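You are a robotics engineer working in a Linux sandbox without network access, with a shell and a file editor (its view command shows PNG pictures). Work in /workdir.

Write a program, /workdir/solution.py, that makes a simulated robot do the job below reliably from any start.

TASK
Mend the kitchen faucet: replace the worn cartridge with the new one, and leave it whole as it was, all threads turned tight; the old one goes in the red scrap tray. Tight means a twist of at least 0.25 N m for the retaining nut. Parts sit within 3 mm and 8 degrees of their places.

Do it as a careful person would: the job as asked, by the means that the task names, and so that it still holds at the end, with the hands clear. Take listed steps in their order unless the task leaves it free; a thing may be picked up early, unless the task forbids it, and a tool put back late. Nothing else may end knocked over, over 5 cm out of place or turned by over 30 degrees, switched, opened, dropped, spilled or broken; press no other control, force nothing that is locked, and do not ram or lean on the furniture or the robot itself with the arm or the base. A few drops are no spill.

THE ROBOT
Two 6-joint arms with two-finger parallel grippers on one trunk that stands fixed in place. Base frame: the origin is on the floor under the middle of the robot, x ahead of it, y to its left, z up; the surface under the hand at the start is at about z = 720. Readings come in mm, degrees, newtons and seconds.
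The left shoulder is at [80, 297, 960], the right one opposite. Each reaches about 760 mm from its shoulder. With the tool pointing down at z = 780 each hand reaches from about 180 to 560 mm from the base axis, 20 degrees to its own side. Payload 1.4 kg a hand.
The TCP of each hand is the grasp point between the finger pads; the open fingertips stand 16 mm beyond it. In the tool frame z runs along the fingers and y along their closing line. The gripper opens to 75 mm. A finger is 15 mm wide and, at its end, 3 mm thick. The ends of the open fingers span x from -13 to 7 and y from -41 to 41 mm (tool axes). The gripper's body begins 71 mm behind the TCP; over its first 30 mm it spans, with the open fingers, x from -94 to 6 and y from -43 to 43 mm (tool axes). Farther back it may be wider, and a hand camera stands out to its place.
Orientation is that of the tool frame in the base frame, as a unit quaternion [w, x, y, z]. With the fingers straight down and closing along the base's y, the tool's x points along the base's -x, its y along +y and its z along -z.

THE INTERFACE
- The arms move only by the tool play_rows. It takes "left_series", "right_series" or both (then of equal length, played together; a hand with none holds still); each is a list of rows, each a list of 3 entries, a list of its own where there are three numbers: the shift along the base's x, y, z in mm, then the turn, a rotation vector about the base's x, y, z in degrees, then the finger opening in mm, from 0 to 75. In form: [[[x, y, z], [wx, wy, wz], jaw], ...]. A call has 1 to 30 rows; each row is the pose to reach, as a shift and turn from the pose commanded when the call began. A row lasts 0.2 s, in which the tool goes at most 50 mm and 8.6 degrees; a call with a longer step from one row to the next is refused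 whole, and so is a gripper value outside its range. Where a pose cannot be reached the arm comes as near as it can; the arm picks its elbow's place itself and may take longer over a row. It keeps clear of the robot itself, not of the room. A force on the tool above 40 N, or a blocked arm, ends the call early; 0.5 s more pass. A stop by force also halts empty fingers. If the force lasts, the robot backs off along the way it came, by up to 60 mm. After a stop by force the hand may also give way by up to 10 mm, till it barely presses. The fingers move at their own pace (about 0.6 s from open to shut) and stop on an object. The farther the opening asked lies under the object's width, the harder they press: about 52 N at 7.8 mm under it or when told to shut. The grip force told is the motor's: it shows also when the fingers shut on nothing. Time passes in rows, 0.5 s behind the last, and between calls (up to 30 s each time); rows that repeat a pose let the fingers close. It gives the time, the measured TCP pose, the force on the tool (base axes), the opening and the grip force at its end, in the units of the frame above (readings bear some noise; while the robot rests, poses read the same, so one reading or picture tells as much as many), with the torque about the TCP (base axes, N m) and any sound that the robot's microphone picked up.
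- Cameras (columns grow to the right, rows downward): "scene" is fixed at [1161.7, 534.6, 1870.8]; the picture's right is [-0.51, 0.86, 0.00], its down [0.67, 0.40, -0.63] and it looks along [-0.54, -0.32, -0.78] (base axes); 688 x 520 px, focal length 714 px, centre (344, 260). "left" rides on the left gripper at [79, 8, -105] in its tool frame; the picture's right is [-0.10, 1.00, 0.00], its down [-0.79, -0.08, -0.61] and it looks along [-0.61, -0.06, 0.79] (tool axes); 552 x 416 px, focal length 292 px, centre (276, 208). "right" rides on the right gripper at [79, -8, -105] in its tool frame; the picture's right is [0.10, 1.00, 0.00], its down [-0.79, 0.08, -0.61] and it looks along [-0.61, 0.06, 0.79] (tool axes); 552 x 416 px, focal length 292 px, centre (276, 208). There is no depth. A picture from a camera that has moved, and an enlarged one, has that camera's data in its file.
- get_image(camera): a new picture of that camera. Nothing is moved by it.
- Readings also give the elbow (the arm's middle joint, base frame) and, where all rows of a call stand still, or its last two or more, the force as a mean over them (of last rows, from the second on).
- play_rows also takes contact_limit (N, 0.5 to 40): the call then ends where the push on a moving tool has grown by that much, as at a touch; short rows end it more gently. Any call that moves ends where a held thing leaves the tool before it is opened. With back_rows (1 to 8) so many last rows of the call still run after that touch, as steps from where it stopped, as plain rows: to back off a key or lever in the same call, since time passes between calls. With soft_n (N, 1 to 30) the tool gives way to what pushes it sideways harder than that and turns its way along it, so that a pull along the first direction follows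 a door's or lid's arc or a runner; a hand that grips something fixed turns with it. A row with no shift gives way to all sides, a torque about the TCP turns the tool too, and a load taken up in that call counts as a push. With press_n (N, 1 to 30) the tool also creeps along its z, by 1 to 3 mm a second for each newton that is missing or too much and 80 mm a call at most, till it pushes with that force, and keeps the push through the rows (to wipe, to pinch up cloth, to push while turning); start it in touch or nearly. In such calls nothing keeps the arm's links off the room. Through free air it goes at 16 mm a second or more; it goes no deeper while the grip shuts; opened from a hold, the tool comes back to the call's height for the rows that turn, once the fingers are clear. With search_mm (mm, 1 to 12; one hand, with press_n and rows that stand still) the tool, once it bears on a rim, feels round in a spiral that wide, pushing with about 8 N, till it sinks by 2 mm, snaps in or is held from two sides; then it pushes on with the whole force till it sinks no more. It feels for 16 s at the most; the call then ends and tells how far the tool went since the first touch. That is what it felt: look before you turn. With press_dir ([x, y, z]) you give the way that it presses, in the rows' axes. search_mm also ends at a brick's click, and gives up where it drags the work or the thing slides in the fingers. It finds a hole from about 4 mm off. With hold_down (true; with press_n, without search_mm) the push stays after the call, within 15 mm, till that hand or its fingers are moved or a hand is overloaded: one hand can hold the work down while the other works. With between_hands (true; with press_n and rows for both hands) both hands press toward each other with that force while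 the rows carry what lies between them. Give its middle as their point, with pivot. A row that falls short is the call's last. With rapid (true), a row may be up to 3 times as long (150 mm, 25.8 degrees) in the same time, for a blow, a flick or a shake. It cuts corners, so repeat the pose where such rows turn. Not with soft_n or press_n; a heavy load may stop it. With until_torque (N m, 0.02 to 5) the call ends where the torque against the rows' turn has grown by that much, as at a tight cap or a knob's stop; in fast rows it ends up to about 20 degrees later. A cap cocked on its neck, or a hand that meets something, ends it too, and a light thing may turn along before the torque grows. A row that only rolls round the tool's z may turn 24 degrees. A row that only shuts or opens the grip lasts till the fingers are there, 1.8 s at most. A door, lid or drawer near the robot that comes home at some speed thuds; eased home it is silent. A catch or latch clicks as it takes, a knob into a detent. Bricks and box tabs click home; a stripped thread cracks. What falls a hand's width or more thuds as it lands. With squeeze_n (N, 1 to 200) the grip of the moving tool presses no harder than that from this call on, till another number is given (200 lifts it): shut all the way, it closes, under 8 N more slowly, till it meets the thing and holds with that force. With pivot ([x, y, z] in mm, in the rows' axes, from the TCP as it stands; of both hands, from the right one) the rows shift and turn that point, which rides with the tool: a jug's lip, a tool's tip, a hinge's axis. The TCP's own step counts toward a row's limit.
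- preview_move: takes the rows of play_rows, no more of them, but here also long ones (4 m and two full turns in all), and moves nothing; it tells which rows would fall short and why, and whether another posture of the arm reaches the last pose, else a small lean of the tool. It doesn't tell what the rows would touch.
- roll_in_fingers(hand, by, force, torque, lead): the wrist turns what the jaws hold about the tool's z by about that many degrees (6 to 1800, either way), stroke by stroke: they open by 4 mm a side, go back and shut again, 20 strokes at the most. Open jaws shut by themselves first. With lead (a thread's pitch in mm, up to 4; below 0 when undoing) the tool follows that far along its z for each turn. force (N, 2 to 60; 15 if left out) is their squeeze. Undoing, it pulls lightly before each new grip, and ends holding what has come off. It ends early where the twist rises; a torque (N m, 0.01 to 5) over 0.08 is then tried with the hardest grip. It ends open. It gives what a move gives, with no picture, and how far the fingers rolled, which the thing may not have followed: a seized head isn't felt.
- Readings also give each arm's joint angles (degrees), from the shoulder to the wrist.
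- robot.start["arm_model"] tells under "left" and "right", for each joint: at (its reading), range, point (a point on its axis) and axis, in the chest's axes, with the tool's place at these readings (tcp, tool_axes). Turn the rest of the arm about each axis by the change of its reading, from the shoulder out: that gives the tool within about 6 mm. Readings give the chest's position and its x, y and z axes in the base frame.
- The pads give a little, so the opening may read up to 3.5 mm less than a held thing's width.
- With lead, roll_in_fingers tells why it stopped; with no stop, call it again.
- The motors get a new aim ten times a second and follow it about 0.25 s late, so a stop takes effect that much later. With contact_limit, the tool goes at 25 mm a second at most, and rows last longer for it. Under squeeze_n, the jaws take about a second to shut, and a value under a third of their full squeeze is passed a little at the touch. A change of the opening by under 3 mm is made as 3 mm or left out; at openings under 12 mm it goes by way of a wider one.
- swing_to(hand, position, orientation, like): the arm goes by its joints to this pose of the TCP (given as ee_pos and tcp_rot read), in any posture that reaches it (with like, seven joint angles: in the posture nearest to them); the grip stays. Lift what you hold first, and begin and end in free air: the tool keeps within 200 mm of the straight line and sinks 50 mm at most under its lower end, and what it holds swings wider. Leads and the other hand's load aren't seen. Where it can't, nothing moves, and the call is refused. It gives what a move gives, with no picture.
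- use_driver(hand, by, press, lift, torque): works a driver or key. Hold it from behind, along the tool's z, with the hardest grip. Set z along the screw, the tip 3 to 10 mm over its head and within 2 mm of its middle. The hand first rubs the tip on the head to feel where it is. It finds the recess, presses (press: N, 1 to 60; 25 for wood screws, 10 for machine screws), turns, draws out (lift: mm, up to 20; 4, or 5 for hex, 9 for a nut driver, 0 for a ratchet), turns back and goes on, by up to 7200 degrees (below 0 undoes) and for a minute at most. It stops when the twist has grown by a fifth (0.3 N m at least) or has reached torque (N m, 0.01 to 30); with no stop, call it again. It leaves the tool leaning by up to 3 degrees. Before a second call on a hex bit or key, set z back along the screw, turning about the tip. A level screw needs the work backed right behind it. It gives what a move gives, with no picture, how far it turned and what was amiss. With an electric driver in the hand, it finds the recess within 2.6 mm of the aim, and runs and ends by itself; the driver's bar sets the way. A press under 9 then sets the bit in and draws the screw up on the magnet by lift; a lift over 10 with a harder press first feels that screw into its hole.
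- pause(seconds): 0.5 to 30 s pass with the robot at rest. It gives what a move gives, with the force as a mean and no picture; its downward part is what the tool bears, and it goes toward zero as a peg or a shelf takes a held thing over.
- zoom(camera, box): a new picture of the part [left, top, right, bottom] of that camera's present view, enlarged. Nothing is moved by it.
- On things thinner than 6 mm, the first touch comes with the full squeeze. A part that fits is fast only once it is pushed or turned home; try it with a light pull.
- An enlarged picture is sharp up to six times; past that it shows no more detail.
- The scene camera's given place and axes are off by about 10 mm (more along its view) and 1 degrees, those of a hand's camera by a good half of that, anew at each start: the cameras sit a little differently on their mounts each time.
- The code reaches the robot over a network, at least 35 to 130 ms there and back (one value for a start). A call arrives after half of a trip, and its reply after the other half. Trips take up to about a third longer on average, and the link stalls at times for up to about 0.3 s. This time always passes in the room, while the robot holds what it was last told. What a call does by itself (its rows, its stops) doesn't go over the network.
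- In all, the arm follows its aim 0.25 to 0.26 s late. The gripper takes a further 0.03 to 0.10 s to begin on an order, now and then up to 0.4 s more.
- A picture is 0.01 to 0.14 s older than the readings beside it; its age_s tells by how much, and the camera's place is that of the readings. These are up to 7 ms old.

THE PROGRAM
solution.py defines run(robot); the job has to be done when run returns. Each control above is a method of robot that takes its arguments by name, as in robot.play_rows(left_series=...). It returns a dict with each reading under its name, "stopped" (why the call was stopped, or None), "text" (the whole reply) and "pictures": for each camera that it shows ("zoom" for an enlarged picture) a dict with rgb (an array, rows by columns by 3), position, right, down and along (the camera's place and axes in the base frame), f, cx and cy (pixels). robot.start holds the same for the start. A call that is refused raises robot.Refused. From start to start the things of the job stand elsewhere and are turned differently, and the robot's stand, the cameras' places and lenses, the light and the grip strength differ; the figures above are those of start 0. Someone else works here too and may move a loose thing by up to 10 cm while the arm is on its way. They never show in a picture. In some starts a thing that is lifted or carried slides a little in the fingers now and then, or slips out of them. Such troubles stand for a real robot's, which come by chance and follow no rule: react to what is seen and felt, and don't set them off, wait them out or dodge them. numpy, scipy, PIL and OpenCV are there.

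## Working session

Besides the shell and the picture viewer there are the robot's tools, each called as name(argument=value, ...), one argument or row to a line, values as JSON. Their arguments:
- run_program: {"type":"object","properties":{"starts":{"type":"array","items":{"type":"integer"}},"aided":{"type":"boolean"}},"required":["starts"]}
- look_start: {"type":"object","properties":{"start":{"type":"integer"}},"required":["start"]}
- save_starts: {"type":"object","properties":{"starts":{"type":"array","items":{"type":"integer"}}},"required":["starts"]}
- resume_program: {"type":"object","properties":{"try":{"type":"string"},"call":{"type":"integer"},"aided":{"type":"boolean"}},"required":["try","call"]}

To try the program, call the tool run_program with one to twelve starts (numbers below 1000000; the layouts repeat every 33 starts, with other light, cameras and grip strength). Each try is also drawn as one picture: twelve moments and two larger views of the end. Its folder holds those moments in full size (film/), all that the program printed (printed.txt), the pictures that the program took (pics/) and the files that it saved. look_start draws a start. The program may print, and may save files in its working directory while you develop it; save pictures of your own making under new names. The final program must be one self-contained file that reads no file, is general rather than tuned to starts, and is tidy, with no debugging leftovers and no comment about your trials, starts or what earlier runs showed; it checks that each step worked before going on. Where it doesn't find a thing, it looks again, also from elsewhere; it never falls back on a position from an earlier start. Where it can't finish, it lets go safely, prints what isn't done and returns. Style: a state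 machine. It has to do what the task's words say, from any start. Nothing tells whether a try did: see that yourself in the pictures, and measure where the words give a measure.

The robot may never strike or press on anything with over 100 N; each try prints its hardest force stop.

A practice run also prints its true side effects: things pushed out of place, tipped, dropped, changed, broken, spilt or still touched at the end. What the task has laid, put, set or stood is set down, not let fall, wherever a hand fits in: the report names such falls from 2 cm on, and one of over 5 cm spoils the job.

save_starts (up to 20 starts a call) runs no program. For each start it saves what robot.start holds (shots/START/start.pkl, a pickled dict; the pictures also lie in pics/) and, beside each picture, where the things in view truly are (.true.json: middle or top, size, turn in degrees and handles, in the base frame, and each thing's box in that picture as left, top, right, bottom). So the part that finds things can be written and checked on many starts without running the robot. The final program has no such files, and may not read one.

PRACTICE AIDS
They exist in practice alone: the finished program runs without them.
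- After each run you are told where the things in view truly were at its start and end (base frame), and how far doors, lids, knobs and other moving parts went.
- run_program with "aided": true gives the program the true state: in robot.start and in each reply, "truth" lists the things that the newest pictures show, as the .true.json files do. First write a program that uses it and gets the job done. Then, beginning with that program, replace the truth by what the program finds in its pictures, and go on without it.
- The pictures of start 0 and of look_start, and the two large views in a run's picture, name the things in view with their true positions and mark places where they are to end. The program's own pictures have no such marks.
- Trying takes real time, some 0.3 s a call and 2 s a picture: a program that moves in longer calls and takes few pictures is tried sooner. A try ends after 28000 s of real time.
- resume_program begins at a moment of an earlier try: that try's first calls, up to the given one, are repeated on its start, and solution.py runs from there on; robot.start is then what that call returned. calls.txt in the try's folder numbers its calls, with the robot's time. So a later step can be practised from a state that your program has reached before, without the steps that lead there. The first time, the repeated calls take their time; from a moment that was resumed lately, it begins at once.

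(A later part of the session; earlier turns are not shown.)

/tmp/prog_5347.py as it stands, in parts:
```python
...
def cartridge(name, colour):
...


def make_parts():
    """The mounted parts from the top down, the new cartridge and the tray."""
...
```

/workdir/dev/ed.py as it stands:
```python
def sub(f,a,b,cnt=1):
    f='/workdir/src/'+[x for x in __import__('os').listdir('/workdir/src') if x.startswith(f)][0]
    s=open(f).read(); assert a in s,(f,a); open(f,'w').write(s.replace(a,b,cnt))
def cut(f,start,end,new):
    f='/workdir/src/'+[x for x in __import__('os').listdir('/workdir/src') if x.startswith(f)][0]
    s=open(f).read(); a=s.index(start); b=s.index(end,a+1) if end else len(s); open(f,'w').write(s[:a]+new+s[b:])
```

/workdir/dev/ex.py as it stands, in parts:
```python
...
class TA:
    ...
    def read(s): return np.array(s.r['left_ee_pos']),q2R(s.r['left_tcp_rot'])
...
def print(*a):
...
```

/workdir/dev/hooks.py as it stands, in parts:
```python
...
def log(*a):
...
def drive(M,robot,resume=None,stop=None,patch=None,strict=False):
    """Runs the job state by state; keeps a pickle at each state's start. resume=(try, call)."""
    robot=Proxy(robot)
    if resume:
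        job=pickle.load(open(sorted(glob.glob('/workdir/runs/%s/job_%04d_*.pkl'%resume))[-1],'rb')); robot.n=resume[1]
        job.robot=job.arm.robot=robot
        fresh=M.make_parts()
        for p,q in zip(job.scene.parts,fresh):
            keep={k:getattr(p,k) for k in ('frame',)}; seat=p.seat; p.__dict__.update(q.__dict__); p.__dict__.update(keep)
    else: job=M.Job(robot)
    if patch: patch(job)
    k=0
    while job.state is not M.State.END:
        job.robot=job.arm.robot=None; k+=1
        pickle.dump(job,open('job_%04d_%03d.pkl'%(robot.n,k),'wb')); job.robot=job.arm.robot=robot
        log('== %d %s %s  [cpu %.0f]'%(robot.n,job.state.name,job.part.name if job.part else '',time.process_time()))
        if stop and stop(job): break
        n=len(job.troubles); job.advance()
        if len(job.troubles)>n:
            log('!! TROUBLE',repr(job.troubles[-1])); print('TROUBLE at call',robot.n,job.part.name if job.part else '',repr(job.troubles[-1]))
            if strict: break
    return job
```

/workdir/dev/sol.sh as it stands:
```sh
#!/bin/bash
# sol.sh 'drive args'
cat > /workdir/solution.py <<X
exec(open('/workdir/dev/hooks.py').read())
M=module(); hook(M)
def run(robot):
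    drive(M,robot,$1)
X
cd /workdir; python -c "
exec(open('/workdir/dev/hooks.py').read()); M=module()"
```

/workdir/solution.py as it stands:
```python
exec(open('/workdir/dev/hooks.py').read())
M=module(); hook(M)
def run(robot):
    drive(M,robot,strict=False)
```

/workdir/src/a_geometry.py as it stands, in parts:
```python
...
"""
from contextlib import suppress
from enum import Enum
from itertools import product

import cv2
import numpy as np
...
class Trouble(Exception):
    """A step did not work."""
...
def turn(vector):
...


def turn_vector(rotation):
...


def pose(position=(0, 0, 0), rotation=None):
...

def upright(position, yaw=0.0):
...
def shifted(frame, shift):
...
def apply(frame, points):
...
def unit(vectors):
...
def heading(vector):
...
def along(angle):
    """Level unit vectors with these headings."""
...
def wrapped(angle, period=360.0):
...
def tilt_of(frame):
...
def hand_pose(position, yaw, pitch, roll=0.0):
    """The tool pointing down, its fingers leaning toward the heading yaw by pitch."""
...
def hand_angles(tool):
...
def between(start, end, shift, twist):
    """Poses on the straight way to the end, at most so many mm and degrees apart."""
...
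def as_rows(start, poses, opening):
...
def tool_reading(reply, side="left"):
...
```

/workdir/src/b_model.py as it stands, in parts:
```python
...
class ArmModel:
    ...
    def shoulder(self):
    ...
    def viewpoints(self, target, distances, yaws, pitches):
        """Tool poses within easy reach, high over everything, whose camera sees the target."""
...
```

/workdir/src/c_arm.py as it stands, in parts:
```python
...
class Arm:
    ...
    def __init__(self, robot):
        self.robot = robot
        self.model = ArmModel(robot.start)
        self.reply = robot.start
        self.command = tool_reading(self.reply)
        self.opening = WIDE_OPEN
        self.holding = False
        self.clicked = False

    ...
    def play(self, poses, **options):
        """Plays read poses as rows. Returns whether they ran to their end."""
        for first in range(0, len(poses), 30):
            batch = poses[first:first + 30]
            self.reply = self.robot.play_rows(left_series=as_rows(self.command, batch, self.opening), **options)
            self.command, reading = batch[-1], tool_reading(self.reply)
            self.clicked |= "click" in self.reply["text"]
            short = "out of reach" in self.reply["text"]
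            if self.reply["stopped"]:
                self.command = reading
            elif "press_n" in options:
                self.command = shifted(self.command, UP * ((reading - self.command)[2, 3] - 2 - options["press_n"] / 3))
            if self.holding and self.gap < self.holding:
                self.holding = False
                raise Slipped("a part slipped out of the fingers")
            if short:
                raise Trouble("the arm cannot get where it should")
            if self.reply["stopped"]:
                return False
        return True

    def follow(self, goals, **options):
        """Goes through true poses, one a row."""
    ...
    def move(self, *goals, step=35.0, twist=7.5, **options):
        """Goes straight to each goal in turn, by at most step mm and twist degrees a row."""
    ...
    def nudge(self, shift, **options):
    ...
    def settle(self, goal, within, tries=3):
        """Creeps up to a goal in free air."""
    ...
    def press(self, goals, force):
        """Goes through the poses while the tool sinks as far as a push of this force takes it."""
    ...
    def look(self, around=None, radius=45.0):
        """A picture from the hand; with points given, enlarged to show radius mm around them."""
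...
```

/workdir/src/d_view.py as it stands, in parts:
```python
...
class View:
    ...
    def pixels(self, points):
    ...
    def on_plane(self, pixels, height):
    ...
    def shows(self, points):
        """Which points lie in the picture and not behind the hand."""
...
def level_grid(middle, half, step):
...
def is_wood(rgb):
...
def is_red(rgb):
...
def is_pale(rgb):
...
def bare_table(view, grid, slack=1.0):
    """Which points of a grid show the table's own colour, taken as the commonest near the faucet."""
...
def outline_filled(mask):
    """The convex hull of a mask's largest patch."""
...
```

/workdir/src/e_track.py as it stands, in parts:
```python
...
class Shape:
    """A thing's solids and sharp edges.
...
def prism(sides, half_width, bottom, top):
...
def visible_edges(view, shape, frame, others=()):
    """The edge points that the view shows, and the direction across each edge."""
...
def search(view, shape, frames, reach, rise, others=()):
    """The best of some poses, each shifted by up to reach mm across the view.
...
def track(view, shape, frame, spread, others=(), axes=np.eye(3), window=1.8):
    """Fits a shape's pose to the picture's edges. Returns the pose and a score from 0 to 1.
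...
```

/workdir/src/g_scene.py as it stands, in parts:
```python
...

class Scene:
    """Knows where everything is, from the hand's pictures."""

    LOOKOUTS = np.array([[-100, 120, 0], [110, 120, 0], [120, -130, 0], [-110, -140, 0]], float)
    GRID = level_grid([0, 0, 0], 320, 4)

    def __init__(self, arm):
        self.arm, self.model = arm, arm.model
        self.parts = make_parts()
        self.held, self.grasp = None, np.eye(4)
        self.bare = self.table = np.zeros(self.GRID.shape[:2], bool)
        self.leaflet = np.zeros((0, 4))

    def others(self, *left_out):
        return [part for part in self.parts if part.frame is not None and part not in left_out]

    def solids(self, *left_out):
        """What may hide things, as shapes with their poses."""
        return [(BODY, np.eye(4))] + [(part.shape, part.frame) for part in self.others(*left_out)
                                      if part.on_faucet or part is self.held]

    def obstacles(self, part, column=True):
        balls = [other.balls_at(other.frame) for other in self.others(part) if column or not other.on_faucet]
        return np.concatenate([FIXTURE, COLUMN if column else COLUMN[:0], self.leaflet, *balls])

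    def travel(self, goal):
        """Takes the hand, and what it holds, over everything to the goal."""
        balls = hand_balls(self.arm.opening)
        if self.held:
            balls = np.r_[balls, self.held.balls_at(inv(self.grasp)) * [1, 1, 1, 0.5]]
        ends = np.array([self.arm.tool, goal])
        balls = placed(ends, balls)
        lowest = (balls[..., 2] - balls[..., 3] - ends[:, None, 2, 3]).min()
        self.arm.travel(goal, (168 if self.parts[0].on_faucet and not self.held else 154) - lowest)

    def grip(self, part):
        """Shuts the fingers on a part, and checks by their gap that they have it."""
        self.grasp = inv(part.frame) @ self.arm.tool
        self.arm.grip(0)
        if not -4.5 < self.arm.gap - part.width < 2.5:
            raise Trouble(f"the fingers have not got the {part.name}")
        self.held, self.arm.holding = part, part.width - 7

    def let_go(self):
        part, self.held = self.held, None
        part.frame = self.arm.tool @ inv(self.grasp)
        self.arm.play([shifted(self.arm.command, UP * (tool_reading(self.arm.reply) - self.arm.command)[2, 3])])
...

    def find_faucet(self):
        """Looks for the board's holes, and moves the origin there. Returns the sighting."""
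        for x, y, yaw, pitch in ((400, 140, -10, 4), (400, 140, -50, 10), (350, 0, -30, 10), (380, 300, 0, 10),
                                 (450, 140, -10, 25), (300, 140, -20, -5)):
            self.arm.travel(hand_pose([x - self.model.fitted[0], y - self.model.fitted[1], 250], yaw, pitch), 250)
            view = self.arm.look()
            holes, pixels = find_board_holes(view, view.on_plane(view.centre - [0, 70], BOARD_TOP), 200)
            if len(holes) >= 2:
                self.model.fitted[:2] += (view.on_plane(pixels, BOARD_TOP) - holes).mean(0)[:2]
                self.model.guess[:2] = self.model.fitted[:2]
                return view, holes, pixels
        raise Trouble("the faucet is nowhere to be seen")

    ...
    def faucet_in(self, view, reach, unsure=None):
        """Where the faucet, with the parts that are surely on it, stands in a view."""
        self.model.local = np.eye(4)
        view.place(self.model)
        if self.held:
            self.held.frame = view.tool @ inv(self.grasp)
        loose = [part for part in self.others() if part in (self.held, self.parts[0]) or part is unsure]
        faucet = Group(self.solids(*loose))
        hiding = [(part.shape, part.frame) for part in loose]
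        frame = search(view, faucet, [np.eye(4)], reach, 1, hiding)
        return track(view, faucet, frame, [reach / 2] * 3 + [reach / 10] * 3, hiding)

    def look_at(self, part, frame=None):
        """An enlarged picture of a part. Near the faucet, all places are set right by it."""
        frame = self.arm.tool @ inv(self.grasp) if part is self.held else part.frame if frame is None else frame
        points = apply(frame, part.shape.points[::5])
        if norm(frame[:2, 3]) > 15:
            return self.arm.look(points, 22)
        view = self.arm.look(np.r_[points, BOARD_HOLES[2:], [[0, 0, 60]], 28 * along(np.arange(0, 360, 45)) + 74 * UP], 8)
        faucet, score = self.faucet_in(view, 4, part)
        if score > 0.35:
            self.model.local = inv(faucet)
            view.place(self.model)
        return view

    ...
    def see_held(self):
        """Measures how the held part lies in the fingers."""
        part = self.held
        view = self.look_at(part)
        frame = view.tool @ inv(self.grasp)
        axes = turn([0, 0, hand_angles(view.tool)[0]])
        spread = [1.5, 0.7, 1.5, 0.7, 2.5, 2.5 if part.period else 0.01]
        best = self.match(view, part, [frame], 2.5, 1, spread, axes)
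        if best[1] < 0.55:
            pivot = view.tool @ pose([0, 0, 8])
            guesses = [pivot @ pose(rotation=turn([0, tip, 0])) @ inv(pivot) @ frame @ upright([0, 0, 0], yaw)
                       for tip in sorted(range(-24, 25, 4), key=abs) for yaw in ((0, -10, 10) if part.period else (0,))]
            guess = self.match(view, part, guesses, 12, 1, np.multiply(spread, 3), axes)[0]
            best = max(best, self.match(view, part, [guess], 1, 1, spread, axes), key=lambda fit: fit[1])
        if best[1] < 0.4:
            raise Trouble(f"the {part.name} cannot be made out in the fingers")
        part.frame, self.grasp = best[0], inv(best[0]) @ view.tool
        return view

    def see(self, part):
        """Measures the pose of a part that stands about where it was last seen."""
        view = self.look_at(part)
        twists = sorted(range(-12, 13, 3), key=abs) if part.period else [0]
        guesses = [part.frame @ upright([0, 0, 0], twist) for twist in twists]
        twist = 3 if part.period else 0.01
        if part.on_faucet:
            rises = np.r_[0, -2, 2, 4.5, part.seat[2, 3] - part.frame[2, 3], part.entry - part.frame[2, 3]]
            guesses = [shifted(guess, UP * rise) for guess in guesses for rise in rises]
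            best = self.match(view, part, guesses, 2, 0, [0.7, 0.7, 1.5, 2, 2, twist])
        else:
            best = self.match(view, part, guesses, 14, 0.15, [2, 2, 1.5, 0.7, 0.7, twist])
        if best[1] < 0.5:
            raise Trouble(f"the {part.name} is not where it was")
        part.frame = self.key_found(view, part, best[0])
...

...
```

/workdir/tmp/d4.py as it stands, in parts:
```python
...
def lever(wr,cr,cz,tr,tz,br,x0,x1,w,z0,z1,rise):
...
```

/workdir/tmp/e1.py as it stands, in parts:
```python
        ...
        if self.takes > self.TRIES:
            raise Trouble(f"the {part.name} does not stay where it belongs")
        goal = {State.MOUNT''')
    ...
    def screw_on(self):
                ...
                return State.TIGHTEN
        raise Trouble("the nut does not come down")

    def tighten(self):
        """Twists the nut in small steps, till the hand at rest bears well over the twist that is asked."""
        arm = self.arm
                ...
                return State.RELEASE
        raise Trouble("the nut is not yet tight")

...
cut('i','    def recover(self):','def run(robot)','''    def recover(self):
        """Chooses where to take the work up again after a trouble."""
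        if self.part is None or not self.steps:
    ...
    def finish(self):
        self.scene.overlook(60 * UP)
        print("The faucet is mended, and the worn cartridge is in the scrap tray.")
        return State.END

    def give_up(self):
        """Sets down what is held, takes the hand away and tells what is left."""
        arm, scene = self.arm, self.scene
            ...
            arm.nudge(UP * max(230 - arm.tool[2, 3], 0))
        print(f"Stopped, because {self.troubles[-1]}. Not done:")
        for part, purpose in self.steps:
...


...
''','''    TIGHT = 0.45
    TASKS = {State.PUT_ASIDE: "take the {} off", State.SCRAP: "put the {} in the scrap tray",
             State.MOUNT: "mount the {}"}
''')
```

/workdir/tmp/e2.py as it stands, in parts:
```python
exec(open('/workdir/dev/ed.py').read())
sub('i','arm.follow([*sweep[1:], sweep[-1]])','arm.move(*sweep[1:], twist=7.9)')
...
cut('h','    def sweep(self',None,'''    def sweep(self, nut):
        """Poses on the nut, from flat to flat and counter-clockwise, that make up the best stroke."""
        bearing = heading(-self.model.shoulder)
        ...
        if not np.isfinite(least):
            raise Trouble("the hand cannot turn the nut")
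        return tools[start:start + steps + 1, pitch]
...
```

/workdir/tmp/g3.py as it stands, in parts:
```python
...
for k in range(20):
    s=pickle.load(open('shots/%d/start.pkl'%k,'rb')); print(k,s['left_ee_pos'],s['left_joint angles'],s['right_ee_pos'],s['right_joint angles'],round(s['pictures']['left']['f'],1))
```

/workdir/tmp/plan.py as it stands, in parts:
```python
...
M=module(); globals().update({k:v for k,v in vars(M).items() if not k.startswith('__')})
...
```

```bash
cd /workdir; cp -r src tmp/src_026; cat > src/f_parts.py <<'E'
# ---------------------------------------------------------------- the faucet and its parts

SPOUT = np.array([[*reach * along(-169.0)[:2], np.interp(reach, [28, 63, 140, 165, 175], [43, 47, 83, 76, 58]), 12]
                  for reach in np.arange(34.0, 176.0, 10.0)])
BODY = Shape(tubes=[(0, 27.9, 24, 74), (18, 20.8, 74, 88)],
             circles=[(3.73, *hole) for hole in BOARD_HOLES]
             + [(38.1, 0, 0, 19), (27.7, 0, 0, 73.9), (20.7, 0, 0, 74), (20.8, 0, 0, 88), (18, 0, 0, 88)],
             blocks=[bar(-69.5, 69.5, 59.5, 0, 17.9)], balls=SPOUT)
BOARD, TRAY = np.array([70.0, 60.0]), np.array([65.0, 50.0])
FIXTURE = np.r_[SPOUT, [[x, y, 3, 15] for x in np.linspace(-58, 58, 7) for y in np.linspace(-48, 48, 6)]]
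COLUMN = np.array([[0, 0, 46, 29], [0, 0, 66, 22]])
NECK_TOP, STEM_TOP = 115.0, 140.0
TRAY_FLOOR = 4.0
SIDEWAYS = np.array([1.0, 0.0, 0.0])
KEY = np.array(list(product((18, 19, 20), (-2.5, 0, 2.5), (23, 26, 29, 32, 33.5))))


class Part:
    """A thing to be handled, and what is known of it now.

    balls: (x, y, z, radius) of spheres that cover it.
    width, tips: its width between the fingers, and the fingertips' height over its underside.
    sides: the headings, in its own frame, from which the hand can take it.
    seat, entry: the height of its underside when it is mounted, and when it meets its close fit.
    period: the least turn that leaves it looking the same; 0 for a round part.
    rests: the ways it can lie, the upright one first. Each is the direction in its own frame that
        then points up, and from how many degrees off it falls into that rest.
    handles: (point, closing line, width) for taking it when it has fallen over.
    """

    def __init__(self, name, shape, colour, balls, width=0, tips=0, sides=range(0, 360, 10), seat=0, entry=0,
                 period=0, rests=((UP, 0),), handles=()):
        self.name, self.shape, self.colour, self.balls = name, shape, colour, np.array(balls, float)
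        self.width, self.entry, self.period, self.handles = width, entry, period, handles
        self.rests = [(unit(np.array(up, float)), leeway) for up, leeway in rests]
        self.middle = (shape.points.min(0) + shape.points.max(0)) / 2
        self.clear = (entry if "cartridge" in name else STEM_TOP) + 13
        self.seat = upright([0, 0, seat], 90)
        self.frame, self.lost = self.seat, False
        self.key_votes = np.zeros(4)
        self.grasps = np.array([[hand_pose([0, 0, 0], yaw, pitch) for pitch in range(0, 61, 4)] for yaw in sides])
        self.grasps[..., :2, 3] = -self.grasps[..., :2, :3] @ PAD
        self.grasps[..., 2, 3] = tips - self.grasps[..., 2, :3] @ FINGERTIP

    @property
    def keyed(self):
        return self.period == 360

    @property
    def on_faucet(self):
        return not self.lost and norm(self.frame[:2, 3]) < 15

    @property
    def fallen(self):
        return not self.on_faucet and self.frame[2, :3] @ self.rests[0][0] < 0.8

    @property
    def seated(self):
        """Whether it sits in its place, within the 3 mm and 8 degrees that are allowed."""
        change = inv(self.seat) @ self.frame
        twist = abs(turn_vector(change[:3, :3])[2]) if self.keyed else 0
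        return norm(change[:2, 3]) < 2.5 and -4 < change[2, 3] < 2.2 and tilt_of(change) < 6 and twist < 7

    def resting(self, up):
        """Its pose on the table at the origin, with the given direction of its own pointing up."""
        ahead = SIDEWAYS + 0.01 * UP
        ahead = unit(ahead - up * (ahead @ up))
        return pose(-UP * (self.shape.points @ up).min(), np.array([ahead, np.cross(up, ahead), up]))

    def turned(self, frame, vector):
        """A pose of the part, turned about the middle of its axis."""
        pivot = apply(frame, self.middle * UP)
        return pose(pivot, turn(vector)) @ shifted(frame, -pivot)

    def balls_at(self, frame):
        return np.c_[apply(frame, self.balls[:, :3]), self.balls[:, 3]]


def round_handles(height, width, step=6):
    return [(height * UP, along(angle), width) for angle in range(0, 360, step)]


def make_lever():
    shape = Shape(tubes=[(0, 17.95, 0, 22), (0, 15, 22, 26)],
                  circles=[(18, 0, 0, 0), (18, 0, 0, 21.8), (15.1, 0, 0, 26)],
                  blocks=[bar(16, 89.6, 6.8, 14.2, 21.1, rise=12.5), prism(4, 6.2, 0, 12)])
    handles = [(np.array([38, 0, 21.4]), side * np.array(line), width)
               for line, width in (([0, 1, 0], 13.6), ([-0.17, 0, 0.985], 7.4)) for side in (-1, 1)]
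    return Part("lever", shape, is_pale, [[0, 0, 8, 19]] + [[x, 0, 15 + x / 6, 8] for x in range(23, 90, 12)],
                width=36, tips=4, sides=range(145, 216, 5), seat=121.3, entry=STEM_TOP, period=360, handles=handles,
                rests=[([-0.333, 0, 1], 44), ([0.125, 1, 0], 32), ([0.125, -1, 0], 32), ([0.073, 0, -1], 20)])


def make_dome():
    shape = Shape(tubes=[(22, 28, 0, 40), (12.5, 24, 40, 45), (12.5, 26, 36, 42)],
                  circles=[(27.8, 0, 0, 0), (24.1, 0, 0, 45), (12.3, 0, 0, 45)])
    return Part("dome", shape, is_pale, [[0, 0, 17, 29]], width=56, tips=17, seat=74, entry=106,
                rests=[(UP, 28), (SIDEWAYS, 20), (-UP, 20)], handles=round_handles(21, 56))


def make_nut():
    shape = Shape(circles=[(13, 0, 0, 25), (21.3, 0, 0, 0.4)],
                  blocks=[prism(12, 24.27, 0.5, 22), prism(12, 24.27, 22, 24.95)])
    return Part("nut", shape, is_brass, [[0, 0, 1, 25]], width=49.4, tips=6, sides=range(0, 360, 30), seat=81,
                entry=103, period=30, rests=[(UP, 36), (SIDEWAYS, 20), (-UP, 20)], handles=round_handles(12, 49.4, 30))


def make_ring(name, colour, radius, seat):
    shape = Shape(tubes=[(12.45, radius, 0, 9)],
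                  circles=[(edge, 0, 0, height) for edge in (12.45, radius) for height in (0.4, 9)])
    return Part(name, shape, colour, [[0, 0, -8, radius]], width=2 * radius, tips=3, seat=seat, entry=NECK_TOP,
                rests=[(UP, 44), (SIDEWAYS, 0)], handles=round_handles(4.5, 2 * radius))


def make_cartridge(name, colour):
    shape = Shape(tubes=[(0, 17.47, 1, 34), (0, 11.95, 34, 55)],
                  circles=[(17.47, 0, 0, 2), (17.47, 0, 0, 34.3), (11.95, 0, 0, 34.3), (11.95, 0, 0, 55.3)],
                  blocks=[prism(4, 5.8, 55.3, 79.8), bar(17, 20.5, 3.5, 21.5, 34)])
    return Part(name, shape, colour, [[0, 0, 17, 21], [0, 0, 45, 13], [0, 0, 71, 9]], width=24, tips=38, seat=60,
                entry=88, period=360, rests=[(UP, 12), (-SIDEWAYS, 20)], handles=round_handles(46, 24))


def make_tray():
    rim = [[x, y, 25, 10] for x in np.linspace(-57, 57, 9) for y in np.linspace(-42, 42, 7)
           if abs(x) == 57 or abs(y) == 42]
    return Part("scrap tray", Shape(blocks=[bar(-64.5, 64.5, 49.5, 0, 35)]), is_red, rim, period=180)


def opening_for(width):
    return min(width + 20, WIDE_OPEN)


def stand_off(tools):
    """The poses from which the hand comes to the given ones: back along the fingers, and higher."""
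    back = np.broadcast_to(np.eye(4), tools.shape).copy()
    back[..., :3, 3] = tools[..., 2, :3] * [25, 0, 25] - 32 * UP
    return tools @ back


def hand_balls(opening):
    """Spheres that cover the hand, in the tool's frame; the last five cover its body and camera."""
    finger = np.array([[3, 1.5, 14, 2], [-4, 2, 12, 4], [-2, 2, 2, 9], [-7, 4, -10, 12], [-14, 7, -26, 16],
                       [-16, 15, -46, 20], [-45, 15, -48, 20], [-75, 15, -58, 16]]) + [0, opening / 2, 0, 0]
    rest = [[-44, 0, -100, 48], [-44, 0, -166, 60], [-44, 0, -240, 48], [86, 6, -111, 22], [40, 4, -120, 16]]
    return np.r_[finger, finger * [1, -1, 1, 1], rest]


def clearance(balls, obstacles):
    """For each set of spheres, the room to the obstacles, which reach down to the table."""
    x, y, z, radius = np.moveaxis(balls, -1, 0).astype(np.float32)
    room = np.full(x.shape, np.inf, np.float32)
    for at_x, at_y, at_z, size in obstacles.tolist():
        aside = np.maximum(np.sqrt((x - at_x) ** 2 + (y - at_y) ** 2) - size, 0)
        room = np.minimum(room, aside ** 2 + np.maximum(z - at_z - size, 0) ** 2)
    return (np.sqrt(room) - radius).min(-1)


def placed(frames, balls):
    """The spheres at each of several poses."""
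    middles = balls[:, :3] @ frames[:, :3, :3].transpose(0, 2, 1) + frames[:, None, :3, 3]
    return np.concatenate([middles, np.broadcast_to(balls[:, 3:], middles.shape[:2] + (1,))], -1)


def behind(view, points, balls):
    """Which points the spheres hide from the camera."""
    rays, middles = unit(points - view.eye), balls[:, :3] - view.eye
    return ((middles ** 2).sum(1) - (rays @ middles.T) ** 2 < balls[:, 3] ** 2).any(-1)


E
cat > src/h_plan.py <<'E'
# ---------------------------------------------------------------- choosing grasps and places

class Planner:
    """Chooses among hand poses by their effort: a sum of what makes each one awkward."""

    REGRASP = 14.0
    STEEPEST_FOR_MOUNTING = 34.0

    def __init__(self, scene):
        self.scene, self.model = scene, scene.model

    def effort(self, tools, part, on_faucet, opening=None):
        """The effort of each tool pose; infinite where it is out of reach or too near to something."""
        shape, tools = tools.shape[:-2], tools.reshape(-1, 4, 4)
        hand = hand_balls(opening or opening_for(part.width))
        balls = placed(tools, hand)
        heights = balls[..., 2] - balls[..., 3]
        room = np.minimum(heights[:, -5:].min(1) - 4, clearance(np.c_[balls, placed(stand_off(tools), hand)].reshape(
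            len(tools), -1, 4), self.scene.obstacles(part, not on_faucet)))
        possible = (room > 1) & (heights.min(1) > -1) & (tools[:, 2, 2] < -0.3)
        ease = np.zeros(len(tools))
        if possible.any():
            lifted = shifted(tools[possible], UP * (65 if on_faucet else 10))
            ease[possible] = np.minimum(self.model.ease(tools[possible]), self.model.ease(lifted) + 4)
        yaw, pitch, roll = hand_angles(tools).T
        aside = wrapped(yaw - heading((tools[:, :3, 3] - self.model.shoulder).T))
        effort = ((np.maximum(25 - ease, 0) / 6) ** 2 + (np.maximum(18 - room, 0) / 4) ** 2
                  + (aside / 45) ** 2 + ((pitch - 14) / 12) ** 2 + (roll / 20) ** 2
                  + on_faucet * 2 * np.maximum(pitch - self.STEEPEST_FOR_MOUNTING, 0))
        return np.where(ease > 4, effort, np.inf).reshape(shape)

    def grasp(self, part, goal=None):
        """The best way to take a part, with the pose where it is to go in mind, and the width that it grips."""
        if part.fallen:
            grasps, widths, effort = self.grasps_when_fallen(part)
        else:
            grasps, effort = part.grasps, self.effort(part.frame @ part.grasps, part, part.on_faucet)
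            widths = np.full(effort.shape, part.width)
            if goal is not None:
                later = self.effort(goal @ part.grasps, part, goal is part.seat)
                later = later if part.keyed and goal is part.seat else later.min(0)
                effort = effort + np.minimum(later, later.min() + self.REGRASP)
        if not np.isfinite(effort.min(initial=np.inf)):
            raise Trouble(f"the hand cannot get at the {part.name}")
        best = np.unravel_index(effort.argmin(), effort.shape)
        return grasps[best], widths[best]

    def grasps_when_fallen(self, part):
        """Grasps with their widths and efforts. The best are those that bring the part nearest to upright."""
        level = [handle for handle in part.handles if abs(part.frame[2, :3] @ handle[1]) < 0.1]
        level = level or [min(part.handles, key=lambda handle: abs(part.frame[2, :3] @ handle[1]))]
        floor, found = max(apply(part.frame, part.shape.points)[:, 2].min(), 0), []
        for point, line, width in level:
            square = hand_pose([0, 0, 0], heading(part.frame[:3, :3] @ line) - 90, 0)
            square = square @ pose(rotation=turn([np.degrees(np.arcsin(-part.frame[2, :3] @ line)), 0, 0]))
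            tools = np.array([pose(apply(part.frame, point)) @ square @ pose(rotation=turn([0, -pitch, 0])) @ pose(-PAD)
                              for pitch in range(-40, 61, 4)])
            tools[:, 2, 3] = np.maximum(tools[:, 2, 3], floor + 3 - tools[:, 2, :3] @ FINGERTIP)
            grasps, effort = inv(part.frame) @ tools, self.effort(tools, part, False, opening_for(width))
            if norm(point - part.balls[0, :3]) > part.balls[0, 3] + 10:
                effort[clearance(placed(tools, hand_balls(width)), part.balls_at(part.frame)[:1]) < 0] = np.inf
            found.append((grasps, np.full(len(tools), width), effort + self.landing(part, grasps, width)[1]))
        return map(np.concatenate, zip(*found))

    def landing(self, part, grasps, width):
        """For each grasp, how the part best meets the table: its direction that is then up, and the effort.

        That is as near to upright, or else to another of its rests, as the hand's room over the table allows.
        """
        easy = grasps[:, :3, :3] @ hand_pose([0, 0, 0], 0, 14)[2, :3]
        balls = placed(grasps, hand_balls(width + 4) + np.outer([0] * 16 + [6] * 5, [0, 0, 0, 1]))
        options = []
        for rest, leeway in part.rests:
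            rests = unit(easy * [1, 1, 0] + 1e-6) if abs(rest[0]) > 0.9 else rest + 0 * easy
            toward = unit(np.cross(np.cross(rests, easy), rests) + 1e-9)
            for off in range(0, leeway + 1, 4):
                ups = np.cos(np.radians(off)) * rests + np.sin(np.radians(off)) * toward
                heights = (balls[..., :3] @ ups[..., None])[..., 0] - balls[..., 3]
                possible = ((heights.min(1) > (ups @ part.shape.points.T).min(1) - 0.5)
                            & ((grasps[:, :3, 2] * ups).sum(1) < -0.32))
                strain = np.degrees(np.arccos(np.clip((ups * easy).sum(1), -1, 1)))
                effort = 60 * (1 - rest[2]) + off + 10 * (off / max(leeway, 1)) ** 2 + (strain / 14) ** 2
                options.append((ups, np.where(possible, effort, np.inf)))
        ups, efforts = map(np.array, zip(*options))
        return ups[efforts.argmin(0), np.arange(len(grasps))], efforts.min(0)

    def turned(self, goal):
        """The goal of the held part, turned to suit the hand; None if it is better taken anew."""
        part = self.scene.held
        yaws = [0] if part.keyed and goal is part.seat else range(0, 360, 10)
        frames = np.array([goal @ upright([0, 0, 0], yaw) for yaw in yaws])
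        effort = self.effort(frames @ self.scene.grasp, part, goal is part.seat)
        least = self.effort(goal @ part.grasps, part, goal is part.seat).min()
        return frames[effort.argmin()] if effort.min() < least + self.REGRASP + 6 else None

    def parking(self):
        """The best pose for the held part on the bare table."""
        scene, part, width = self.scene, self.scene.held, self.scene.arm.gap
        rest = part.resting(self.landing(part, scene.grasp[None], width)[0][0])
        free = 4 * ndimage.distance_transform_edt(scene.bare)
        spots = scene.GRID[::4, ::4][free[::4, ::4] > part.balls[0, 3] + 12]
        yaws = np.tile(np.arange(-180, 180, 20), len(spots))
        frames = np.array([upright([0, 0, 0], 90 + yaw) @ rest for yaw in yaws[:18]] * len(spots))
        frames[:, :3, 3] += np.repeat(spots, 18, 0)
        balls = placed(frames, part.balls)
        cells = np.clip(np.round((balls[..., :2] - scene.GRID[0, 0, :2]) / 4).astype(int), 0, len(free) - 1)
        margin = (free[cells[..., 0], cells[..., 1]] - balls[..., 3]).min(1)
        room = clearance(balls * [1, 1, 0, 1], scene.obstacles(part) * [1, 1, 0, 1] + [0, 0, 1, 0])
        if rest[2, :3] @ part.rests[0][0] > 0.99:
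            wanted, effort = 30, np.minimum(room, 120) / 60 + part.keyed * (yaws / 25) ** 2
        else:
            homeward = unit(self.model.shoulder[:2] - frames[:, :2, 3])
            wanted, effort = 55, 6 * (1 - (frames[:, :2, 2] * homeward).sum(1)) * (part.name != "lever")
        effort = effort + (np.maximum(wanted - margin, 0) / 7) ** 2 + (np.maximum(wanted - room, 0) / 6) ** 2
        possible = (margin > 12) & (room > 12)
        effort[possible] += self.effort(frames[possible] @ scene.grasp, part, False, width + 4 + 16 * (wanted == 30))
        effort[~possible] = np.inf
        if not np.isfinite(effort.min(initial=np.inf)):
            raise Trouble(f"there is no place to put the {part.name}")
        return frames[effort.argmin()]

    def sweep(self, nut):
        """Poses on the nut, from flat to flat and counter-clockwise, that make up the best stroke."""
        bearing = heading(-self.model.shoulder)
        first = 30 * round((bearing - 90 - heading(nut.frame[:3, 0])) / 30) + heading(nut.frame[:3, 0])
        tools = np.array([upright([0, 0, nut.seat[2, 3] + 3], first + yaw) @ nut.grasps[0] for yaw in range(0, 181, 30)])
        effort = self.effort(tools, nut, True)
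        strokes = [(effort[start:start + steps + 1, pitch].max() + 20 / steps, start, steps, pitch)
                   for steps in (1, 2, 3, 4) for start in range(7 - steps) for pitch in range(tools.shape[1])]
        least, start, steps, pitch = min(strokes)
        if not np.isfinite(least):
            raise Trouble("the hand cannot turn the nut")
        return tools[start:start + steps + 1, pitch]


E
cat > tmp/e3.py <<'E'
exec(open('/workdir/dev/ed.py').read())
cut('g','    def __init__(self, arm):','    def find_faucet','''    def __init__(self, arm):
        self.arm, self.model = arm, arm.model
        self.parts = [make_lever(), make_dome(), make_ring("limit ring", is_red, 18.8, 106), make_nut(),
                      make_ring("nylon ring", is_pale, 19.47, 94), make_cartridge("worn cartridge", is_olive),
                      make_cartridge("new cartridge", is_blue), make_tray()]
        self.lever, self.dome, _, self.nut, _, self.worn, self.new, self.tray = self.parts
        self.new.lost = self.tray.lost = True
        self.held, self.grasp = None, np.eye(4)
        self.bare = self.table = np.zeros(self.GRID.shape[:2], bool)
        self.leaflet = np.zeros((0, 4))

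    def others(self, *left_out):
        return [part for part in self.parts if not part.lost and part not in left_out]

    def solids(self, *left_out):
        """What may hide things, as shapes with their poses."""
        return [(BODY, np.eye(4))] + [(part.shape, part.frame) for part in self.others(*left_out)
                                      if part.on_faucet or part is self.held]

    def obstacles(self, part, column=True):
        balls = [other.balls_at(other.frame) for other in self.others(part) if column or not other.on_faucet]
        return np.concatenate([FIXTURE, COLUMN if column else COLUMN[:0], self.leaflet, *balls])

    def in_tray(self, points, margin=0):
        return (abs(apply(inv(self.tray.frame), points)[..., :2]) < TRAY + margin).all(-1) & (not self.tray.lost)

    @property
    def held_frame(self):
        return self.arm.tool @ inv(self.grasp)

    # ---- handling

    def travel(self, goal):
        """Takes the hand, and what it holds, over everything to the goal."""
        balls = hand_balls(self.arm.gap if self.held else self.arm.opening)
        if self.held:
            balls = np.r_[balls, np.pad(apply(inv(self.grasp), self.held.shape.points), ((0, 0), (0, 1)))]
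        ends = np.array([self.arm.tool, goal])
        balls = placed(ends, balls)
        lowest = (balls[..., 2] - balls[..., 3] - ends[:, None, 2, 3]).min()
        self.arm.travel(goal, (168 if self.lever.on_faucet and not self.held else 154) - lowest)

    def grip(self, part, width):
        """Shuts the fingers on a part, and tells by their gap whether they have it."""
        self.grasp = inv(part.frame) @ self.arm.tool
        self.arm.grip(0)
        if -4.5 < self.arm.gap - width < 2.5:
            self.held, self.arm.holding = part, max(width - 7, width / 3)
        return self.held is part

    def let_go(self):
        self.held.frame, self.held = self.held_frame, None
        self.arm.holding = False
        self.arm.play([shifted(self.arm.command, UP * (tool_reading(self.arm.reply) - self.arm.command)[2, 3])])
        self.arm.grip(opening_for(self.arm.gap + 1))

    def check_free(self, frame):
        """Looks whether the table is still bare where the held part is to stand."""
        view = self.arm.look()
        balls = self.held.balls_at(frame)
        under = (norm(self.GRID[..., None, :2] - balls[:, :2], axis=-1) < balls[:, 3] + 6).any(-1)
        hiding = np.r_[self.held.balls_at(self.held_frame) + [0, 0, 0, 14], self.obstacles(self.held) + [0, 0, 0, 4]]
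        taken = under & view.shows(self.GRID) & ~behind(view, self.GRID, hiding) & ~bare_table(view, self.GRID, 2)
        if taken.sum() > 12:
            self.bare &= ~taken
            raise Trouble(f"something is in the place meant for the {self.held.name}")

    # ---- the faucet

''')
sub('g','if part in (self.held, self.parts[0]) or part is unsure]','if part in (self.held, self.lever, unsure)]')
cut('g','    def look_at(self',None,'''    # ---- measuring parts

    def look_at(self, part):
        """An enlarged picture of a part. Near the faucet, all places are set right by it."""
        frame = self.held_frame if part is self.held else part.frame
        points = apply(frame, part.shape.points[::5])
        if norm(frame[:2, 3]) > 15:
            return self.arm.look(points, 22)
        view = self.arm.look(np.r_[points, BOARD_HOLES[2:], 28 * along(np.arange(0, 360, 45)) + 70 * UP], 8)
        faucet, score = self.faucet_in(view, 4, part)
        if score > 0.35:
            self.model.local = inv(faucet)
            view.place(self.model)
        return view

    def match(self, view, part, guesses, reach, rise, spread, axes=np.eye(3)):
        """The pose near one of the guesses that suits the picture best, and its score.

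        A picture tells little of depth, so a part in its close fit is moved along the line of sight to the axis.
        """
        others = self.solids(part)
        frame = search(view, part.shape, guesses, reach, rise, others)
        frame, score = track(view, part.shape, frame, spread, others, axes)
        shown, expected = (len(visible_edges(view, part.shape, at, others)[0]) for at in (frame, guesses[0]))
        if norm(frame[:2, 3]) < 4 and frame[2, 3] < part.entry - 2:
            ray = unit(frame[:3, 3] - view.eye)
            frame = shifted(frame, -ray * (ray[:2] @ frame[:2, 3]) / (ray[:2] @ ray[:2] + 0.1))
        return Fit(score * min(1.0, 1.5 * shown / max(expected, 90)), frame)

    def key_sign(self, view, frame):
        """Above 0 if the picture shows the new cartridge's key where its pose puts it; 0 if that is hidden."""
        points = apply(frame, KEY)
        sights = apply(inv(frame), points[:, None] + unit(view.eye - points)[:, None] * np.arange(1, 70, 1.5)[:, None])
        radii, heights = norm(sights[..., :2], axis=-1), sights[..., 2]
        seen = view.shows(points) & ~(radii < np.interp(heights, [34, 35, 55, 56, 80, 81], [17.9, 12.5, 12.5, 8, 8, 0])).any(1)
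        if seen.sum() < 3:
            return 0.0
        ray = unit(points.mean(0) - view.eye)
        side = unit(np.cross(ray, UP))
        outward = along(np.arange(0, 360, 10))[:, :2] @ [side, np.cross(side, ray)]
        around = points[(points @ outward.T).argmax(0)] + 3 * outward
        key, around = (np.log(view.colours(at, view.smooth) + 12) for at in (points[seen], around))
        contrast = np.percentile(norm(key[:, None] - around, axis=2), 10, axis=1) * (key[:, 0] > key[:, 2] - 0.45)
        return min(np.median(contrast) - 0.33, 0.5) * min(1.0, 2 * seen.mean())

    def cartridge_turn(self, view, part, fit):
        """Sets a cartridge's turn about its axis by its square stem, and by all that was seen of its key."""
        steep = unit(view.eye - apply(fit.frame, 80 * UP))[2] > 0.35
        if steep or abs(fit.frame[2, 2]) < 0.5:
            guesses = [fit.frame @ upright([0, 0, 0], twist) for twist in sorted(range(-45, 45, 3), key=abs)]
            again = self.match(view, part, guesses, 0.7, 1, [1, 1, 1, 0.7, 0.7, 2], fit.frame[:3, :3])
            fit = again if again.score > fit.score + 0.01 else fit
        if part is not self.new or part.on_faucet:
            return fit
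        frames = [fit.frame @ upright([0, 0, 0], yaw) for yaw in range(0, 360, 90)]
        votes = part.key_votes + [self.key_sign(view, frame) for frame in frames]
        part.key_votes = np.roll(votes, -votes.argmax())
        return Fit(fit.score, frames[votes.argmax()])

    def see_held(self):
        """Measures how the held part lies in the fingers. Returns whether it could be made out."""
        part = self.held
        view = self.look_at(part)
        part.frame = frame = view.tool @ inv(self.grasp)
        axes = turn([0, 0, hand_angles(view.tool)[0]])
        spread = np.array([1.5, 0.7, 1.5, 0.7, 2.5, 2.5 if part.period else 0.01])
        best = self.match(view, part, [frame], 2.5, 1, spread, axes)
        if best.score < 0.6:
            pivot = view.tool @ pose(PAD)
            guesses = [pivot @ pose(rotation=turn([0, tip, 0])) @ inv(pivot) @ frame
                       for tip in sorted(range(-28, 29, 4), key=abs)]
            guess = self.match(view, part, guesses, 12, 1, spread * [3, 3, 3, 3, 3, 1], axes).frame
            slid = self.match(view, part, [guess], 1, 1, spread, axes)
            best = slid if slid.score > best.score + 0.05 else best
        if best.score > 0.4:
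            part.frame, self.grasp = best.frame, inv(best.frame) @ view.tool
        return best.score > 0.4

    def see(self, part, least=0.5):
        """Measures the pose of a part that lies about where it was last seen. Returns whether it is there."""
        view = self.look_at(part)
        directed = part.period or abs(part.frame[2, 2]) < 0.97
        twists = sorted(range(-12, 13, 3), key=abs) if directed and not ("cartridge" in part.name and not part.fallen) else [0]
        guesses = [part.turned(part.frame, twist * UP) for twist in twists]
        twist = 2 if directed else 0.01
        if part.on_faucet:
            rises = np.r_[0, -2, 2, 4.5, part.seat[2, 3] - part.frame[2, 3], part.entry - part.frame[2, 3]]
            guesses = [shifted(guess, UP * rise) for guess in guesses for rise in rises]
            best = self.match(view, part, guesses, 2.5, 0, [0.7, 0.7, 1.5, 2, 2, twist])
        else:
            best = self.match(view, part, guesses, 12, 0.15, [2, 2, 1.5, 0.7, 0.7, twist])
        if best.score > least - 0.1 and "cartridge" in part.name:
            best = self.cartridge_turn(view, part, best)
        if best.score > least:
            part.frame = best.frame
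        return best.score > least

    # ---- searching

    def overlook(self, target, yaws=YAWS[0]):
        """A whole picture of the table round the target, or of as near a place as can be looked at."""
        self.model.local = np.eye(4)
        for share in (1, 0.8, 0.6, 0.3, 0):
            poses = self.model.viewpoints(target * [share, share, 1], (330, 300, 380, 440), yaws, (0, 10, -10, 20, 30, 40))
            if len(poses):
                self.travel(poses[0])
                return self.arm.look()
        raise Trouble("the table cannot be looked at")

    def survey(self):
        """Maps the bare table and the leaflet, and finds the tray and the new cartridge."""
        views = [self.overlook(target) for target in self.LOOKOUTS]
        self.bare = np.any([bare_table(view, self.GRID) for view in views], 0)
        self.table = outline_filled(self.bare)
        pale = np.any([is_pale(view.colours(self.GRID)) & view.shows(self.GRID) for view in views], 0)
        paper = (ndimage.uniform_filter(pale * 1.0, 9) > 0.4) & ~self.bare & (norm(self.GRID, axis=2) > 120)
        depth = 4 * ndimage.distance_transform_edt(ndimage.binary_opening(paper, np.ones((9, 9))))[::3, ::3]
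        self.leaflet = np.c_[self.GRID[::3, ::3][depth > 0, :2], np.minimum(2.75 * depth[depth > 0], 265) - 25,
                             np.full((depth > 0).sum(), 6)]
        for part in (self.tray, self.new):
            patches = [patch for view in views for patch in self.patches(view, part, by_colour=True)]
            if patches:
                part.frame = pose(max(patches, key=lambda patch: patch[0])[1])
            part.lost = True
            self.find(part, by_colour=True)

    def patches(self, view, part, by_colour):
        """Sizes and places of what has the part's colour, or else does not belong where it lies."""
        colours = view.colours(self.GRID)
        odd = part.colour(colours)
        if not by_colour:
            sights = [self.GRID + (view.eye - self.GRID) * height / view.eye[2] for height in (0, BOARD_TOP, 35)]
            board = np.any([(abs(sight[..., :2]) < BOARD + 6).all(-1) for sight in sights[:2]], 0)
            tray = np.any([self.in_tray(sight, 6) for sight in sights], 0) & (part is not self.tray)
            odd = np.where(board, odd | ~is_wood(colours) & (abs(sights[1][..., :2]) < BOARD - 6).all(-1),
                           np.where(tray, ~is_red(colours) & self.in_tray(sights[2], -8),
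                                    ndimage.binary_closing(self.bare, iterations=6)
                                    & (odd | self.bare & ~bare_table(view, self.GRID, 2))))
            known = [other.balls_at(other.frame) + [0, 0, 5, 9] for other in self.others(part, self.tray)]
            column = [[0, 0, height, 32] for height in range(20, 81, 12)]
            odd &= ~behind(view, self.GRID, np.concatenate([SPOUT + [0, 0, 0, 5], column, *known]))
            odd &= norm(sights[1][..., :2], axis=-1) > 42
        odd = ndimage.binary_closing(odd & view.shows(self.GRID), iterations=2)
        labels, count = ndimage.label(ndimage.binary_opening(odd, np.ones((2, 2))))
        cells = [labels == label for label in range(1, count + 1)]
        return [(cell.sum(), view.on_plane(view.pixels(self.GRID[cell].mean(0)), 15))
                for cell in cells if cell.sum() > 10 and self.table[cell].mean() > 0.3]

    def identify(self, part, place):
        """The pose, of all in which the part could lie at a place, that suits an enlarged picture best."""
        view = self.arm.look(place, norm(part.shape.points - part.middle, axis=1).max() + 30)
        levels = [0] + [BOARD_TOP] * (abs(place[:2]) < BOARD + 15).all().item()
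        levels += [TRAY_FLOOR] * (part is not self.tray and self.in_tray(place).item())
        fits = []
        for (up, _), level in product(part.rests, levels):
            rest = shifted(part.resting(up), level * UP)
            middle = apply(rest, part.middle)
            at = view.on_plane(view.pixels(place), middle[2])
            period = 360 if abs(up[2]) < 0.999 else 90 if "cartridge" in part.name else part.period
            guesses = [upright(at, yaw) @ shifted(rest, -middle) for yaw in range(0, max(period, 1), 6)]
            spread = [3, 3, 1.5, 1, 1, 3 if period else 0.01]
            fit = self.match(view, part, guesses, 28, 0, spread)
            fit = self.match(view, part, [part.turned(fit.frame, twist * UP) for twist in (0, -3, 3)], 3, 0.15, spread)
            if fit.score < 0.7 and part is not self.tray:
                guesses = [part.turned(fit.frame, lean * along(angle)) for lean in (7, 14, 22) for angle in range(0, 360, 30)]
                leaning = self.match(view, part, guesses, 7, 0.5, np.add(spread, [0, 0, 3, 4, 4, 0]))
                fit = max(fit, Fit(leaning.score - 0.06, leaning.frame), key=score_of)
            fits.append(fit)
        return max(fits, key=score_of)

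    def find(self, part, by_colour=False):
        """Looks for a part: from where the hand is, from above its last place, and then all round."""
        if not part.lost and self.see(part):
            return
        last = part.frame[:3, 3] * [1, 1, 0]
        targets = [last, *sorted(self.LOOKOUTS, key=lambda target: norm(target - last))]
        for yaws, least in zip(self.YAWS, (0.58, 0.5)):
            tried = []
            for target in targets:
                view = self.overlook(target, yaws)
                if target is last and not part.lost and self.see(part, least):
                    return
                patches = sorted(self.patches(view, part, by_colour),
                                 key=lambda patch: (norm(patch[1] - last) + 80) / np.sqrt(min(patch[0], 150)))
                for _, place in patches[:3]:
                    if all(norm(place - other) > 25 for other in tried):
                        tried.append(place)
                        if self.spotted(part, place, yaws, least):
                            return
                if target is last and part.entry and not by_colour and self.on_the_faucet(part, yaws, least + 0.04):
                    return
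        raise Trouble(f"the {part.name} is nowhere to be seen")

    def spotted(self, part, place, yaws, least):
        """Takes a close look at a place. Returns whether the part lies there."""
        view = self.overlook(place, yaws)
        places = [patch[1] for patch in self.patches(view, part, part is self.tray) if norm(patch[1] - place) < 35]
        fit = self.identify(part, min(places, key=lambda near: norm(near - place), default=place))
        if fit.score > least:
            part.frame, part.lost, part.key_votes = fit.frame, False, np.zeros(4)
        return fit.score > least and self.see(part, least - 0.08)

    def on_the_faucet(self, part, yaws, least):
        """Takes a close look at the faucet. Returns whether the part is on it."""
        before = part.frame, part.lost
        part.frame, part.lost = upright(part.seat[:3, 3], 90 if part.keyed else heading(part.frame[:3, 0])), False
        self.overlook(80 * UP, yaws)
        if self.see(part, least):
            return True
        part.frame, part.lost = before
        return False


''')
sub('g','''    GRID = level_grid([0, 0, 0], 320, 4)
''','''    YAWS = (0, -20, 20, -40), (-60, 50, -40, 30)
    GRID = level_grid([0, 0, 0], 320, 4)
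''')
sub('g','''class Scene:''','''Fit = namedtuple("Fit", "score frame")
score_of = attrgetter("score")


class Scene:''')
sub('a','from contextlib','from collections import namedtuple\nfrom contextlib')
sub('a','from itertools import product\n','from itertools import product\nfrom operator import attrgetter\n')
sub('c','''self.clicked |= "click" in self.reply["text"]''','''self.snapped |= "snap" in self.reply["text"]''')
sub('c','self.clicked = False','self.snapped = False')
E
python tmp/e3.py
cat > src/i_job.py <<'E'
# ---------------------------------------------------------------- the job

class State(Enum):
    (PARK_RIGHT_ARM, CALIBRATE, SURVEY, NEXT_STEP, TAKE, UNSCREW, LIFT, PUT_ASIDE, SCRAP, MOUNT, PUSH_HOME,
     SNAP_ON, SCREW_ON, TIGHTEN, RELEASE, CHECK, RECOVER, FINISH, GIVE_UP, END) = range(20)


class Job:
    """The state machine. Each state has a method of its name, which returns the next state."""

    TRIES = 9
    TIGHT = 0.45
    TASKS = {State.PUT_ASIDE: "take the {} off", State.SCRAP: "put the {} in the scrap tray",
             State.MOUNT: "mount the {}"}

    def __init__(self, robot):
        self.robot = robot
        self.arm = Arm(robot)
        self.scene = scene = Scene(self.arm)
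        self.planner = Planner(scene)
        covers = scene.parts[:5]
        self.steps = ([(part, State.PUT_ASIDE) for part in covers] + [(scene.worn, State.SCRAP)]
                      + [(part, State.MOUNT) for part in [scene.new] + covers[::-1]])
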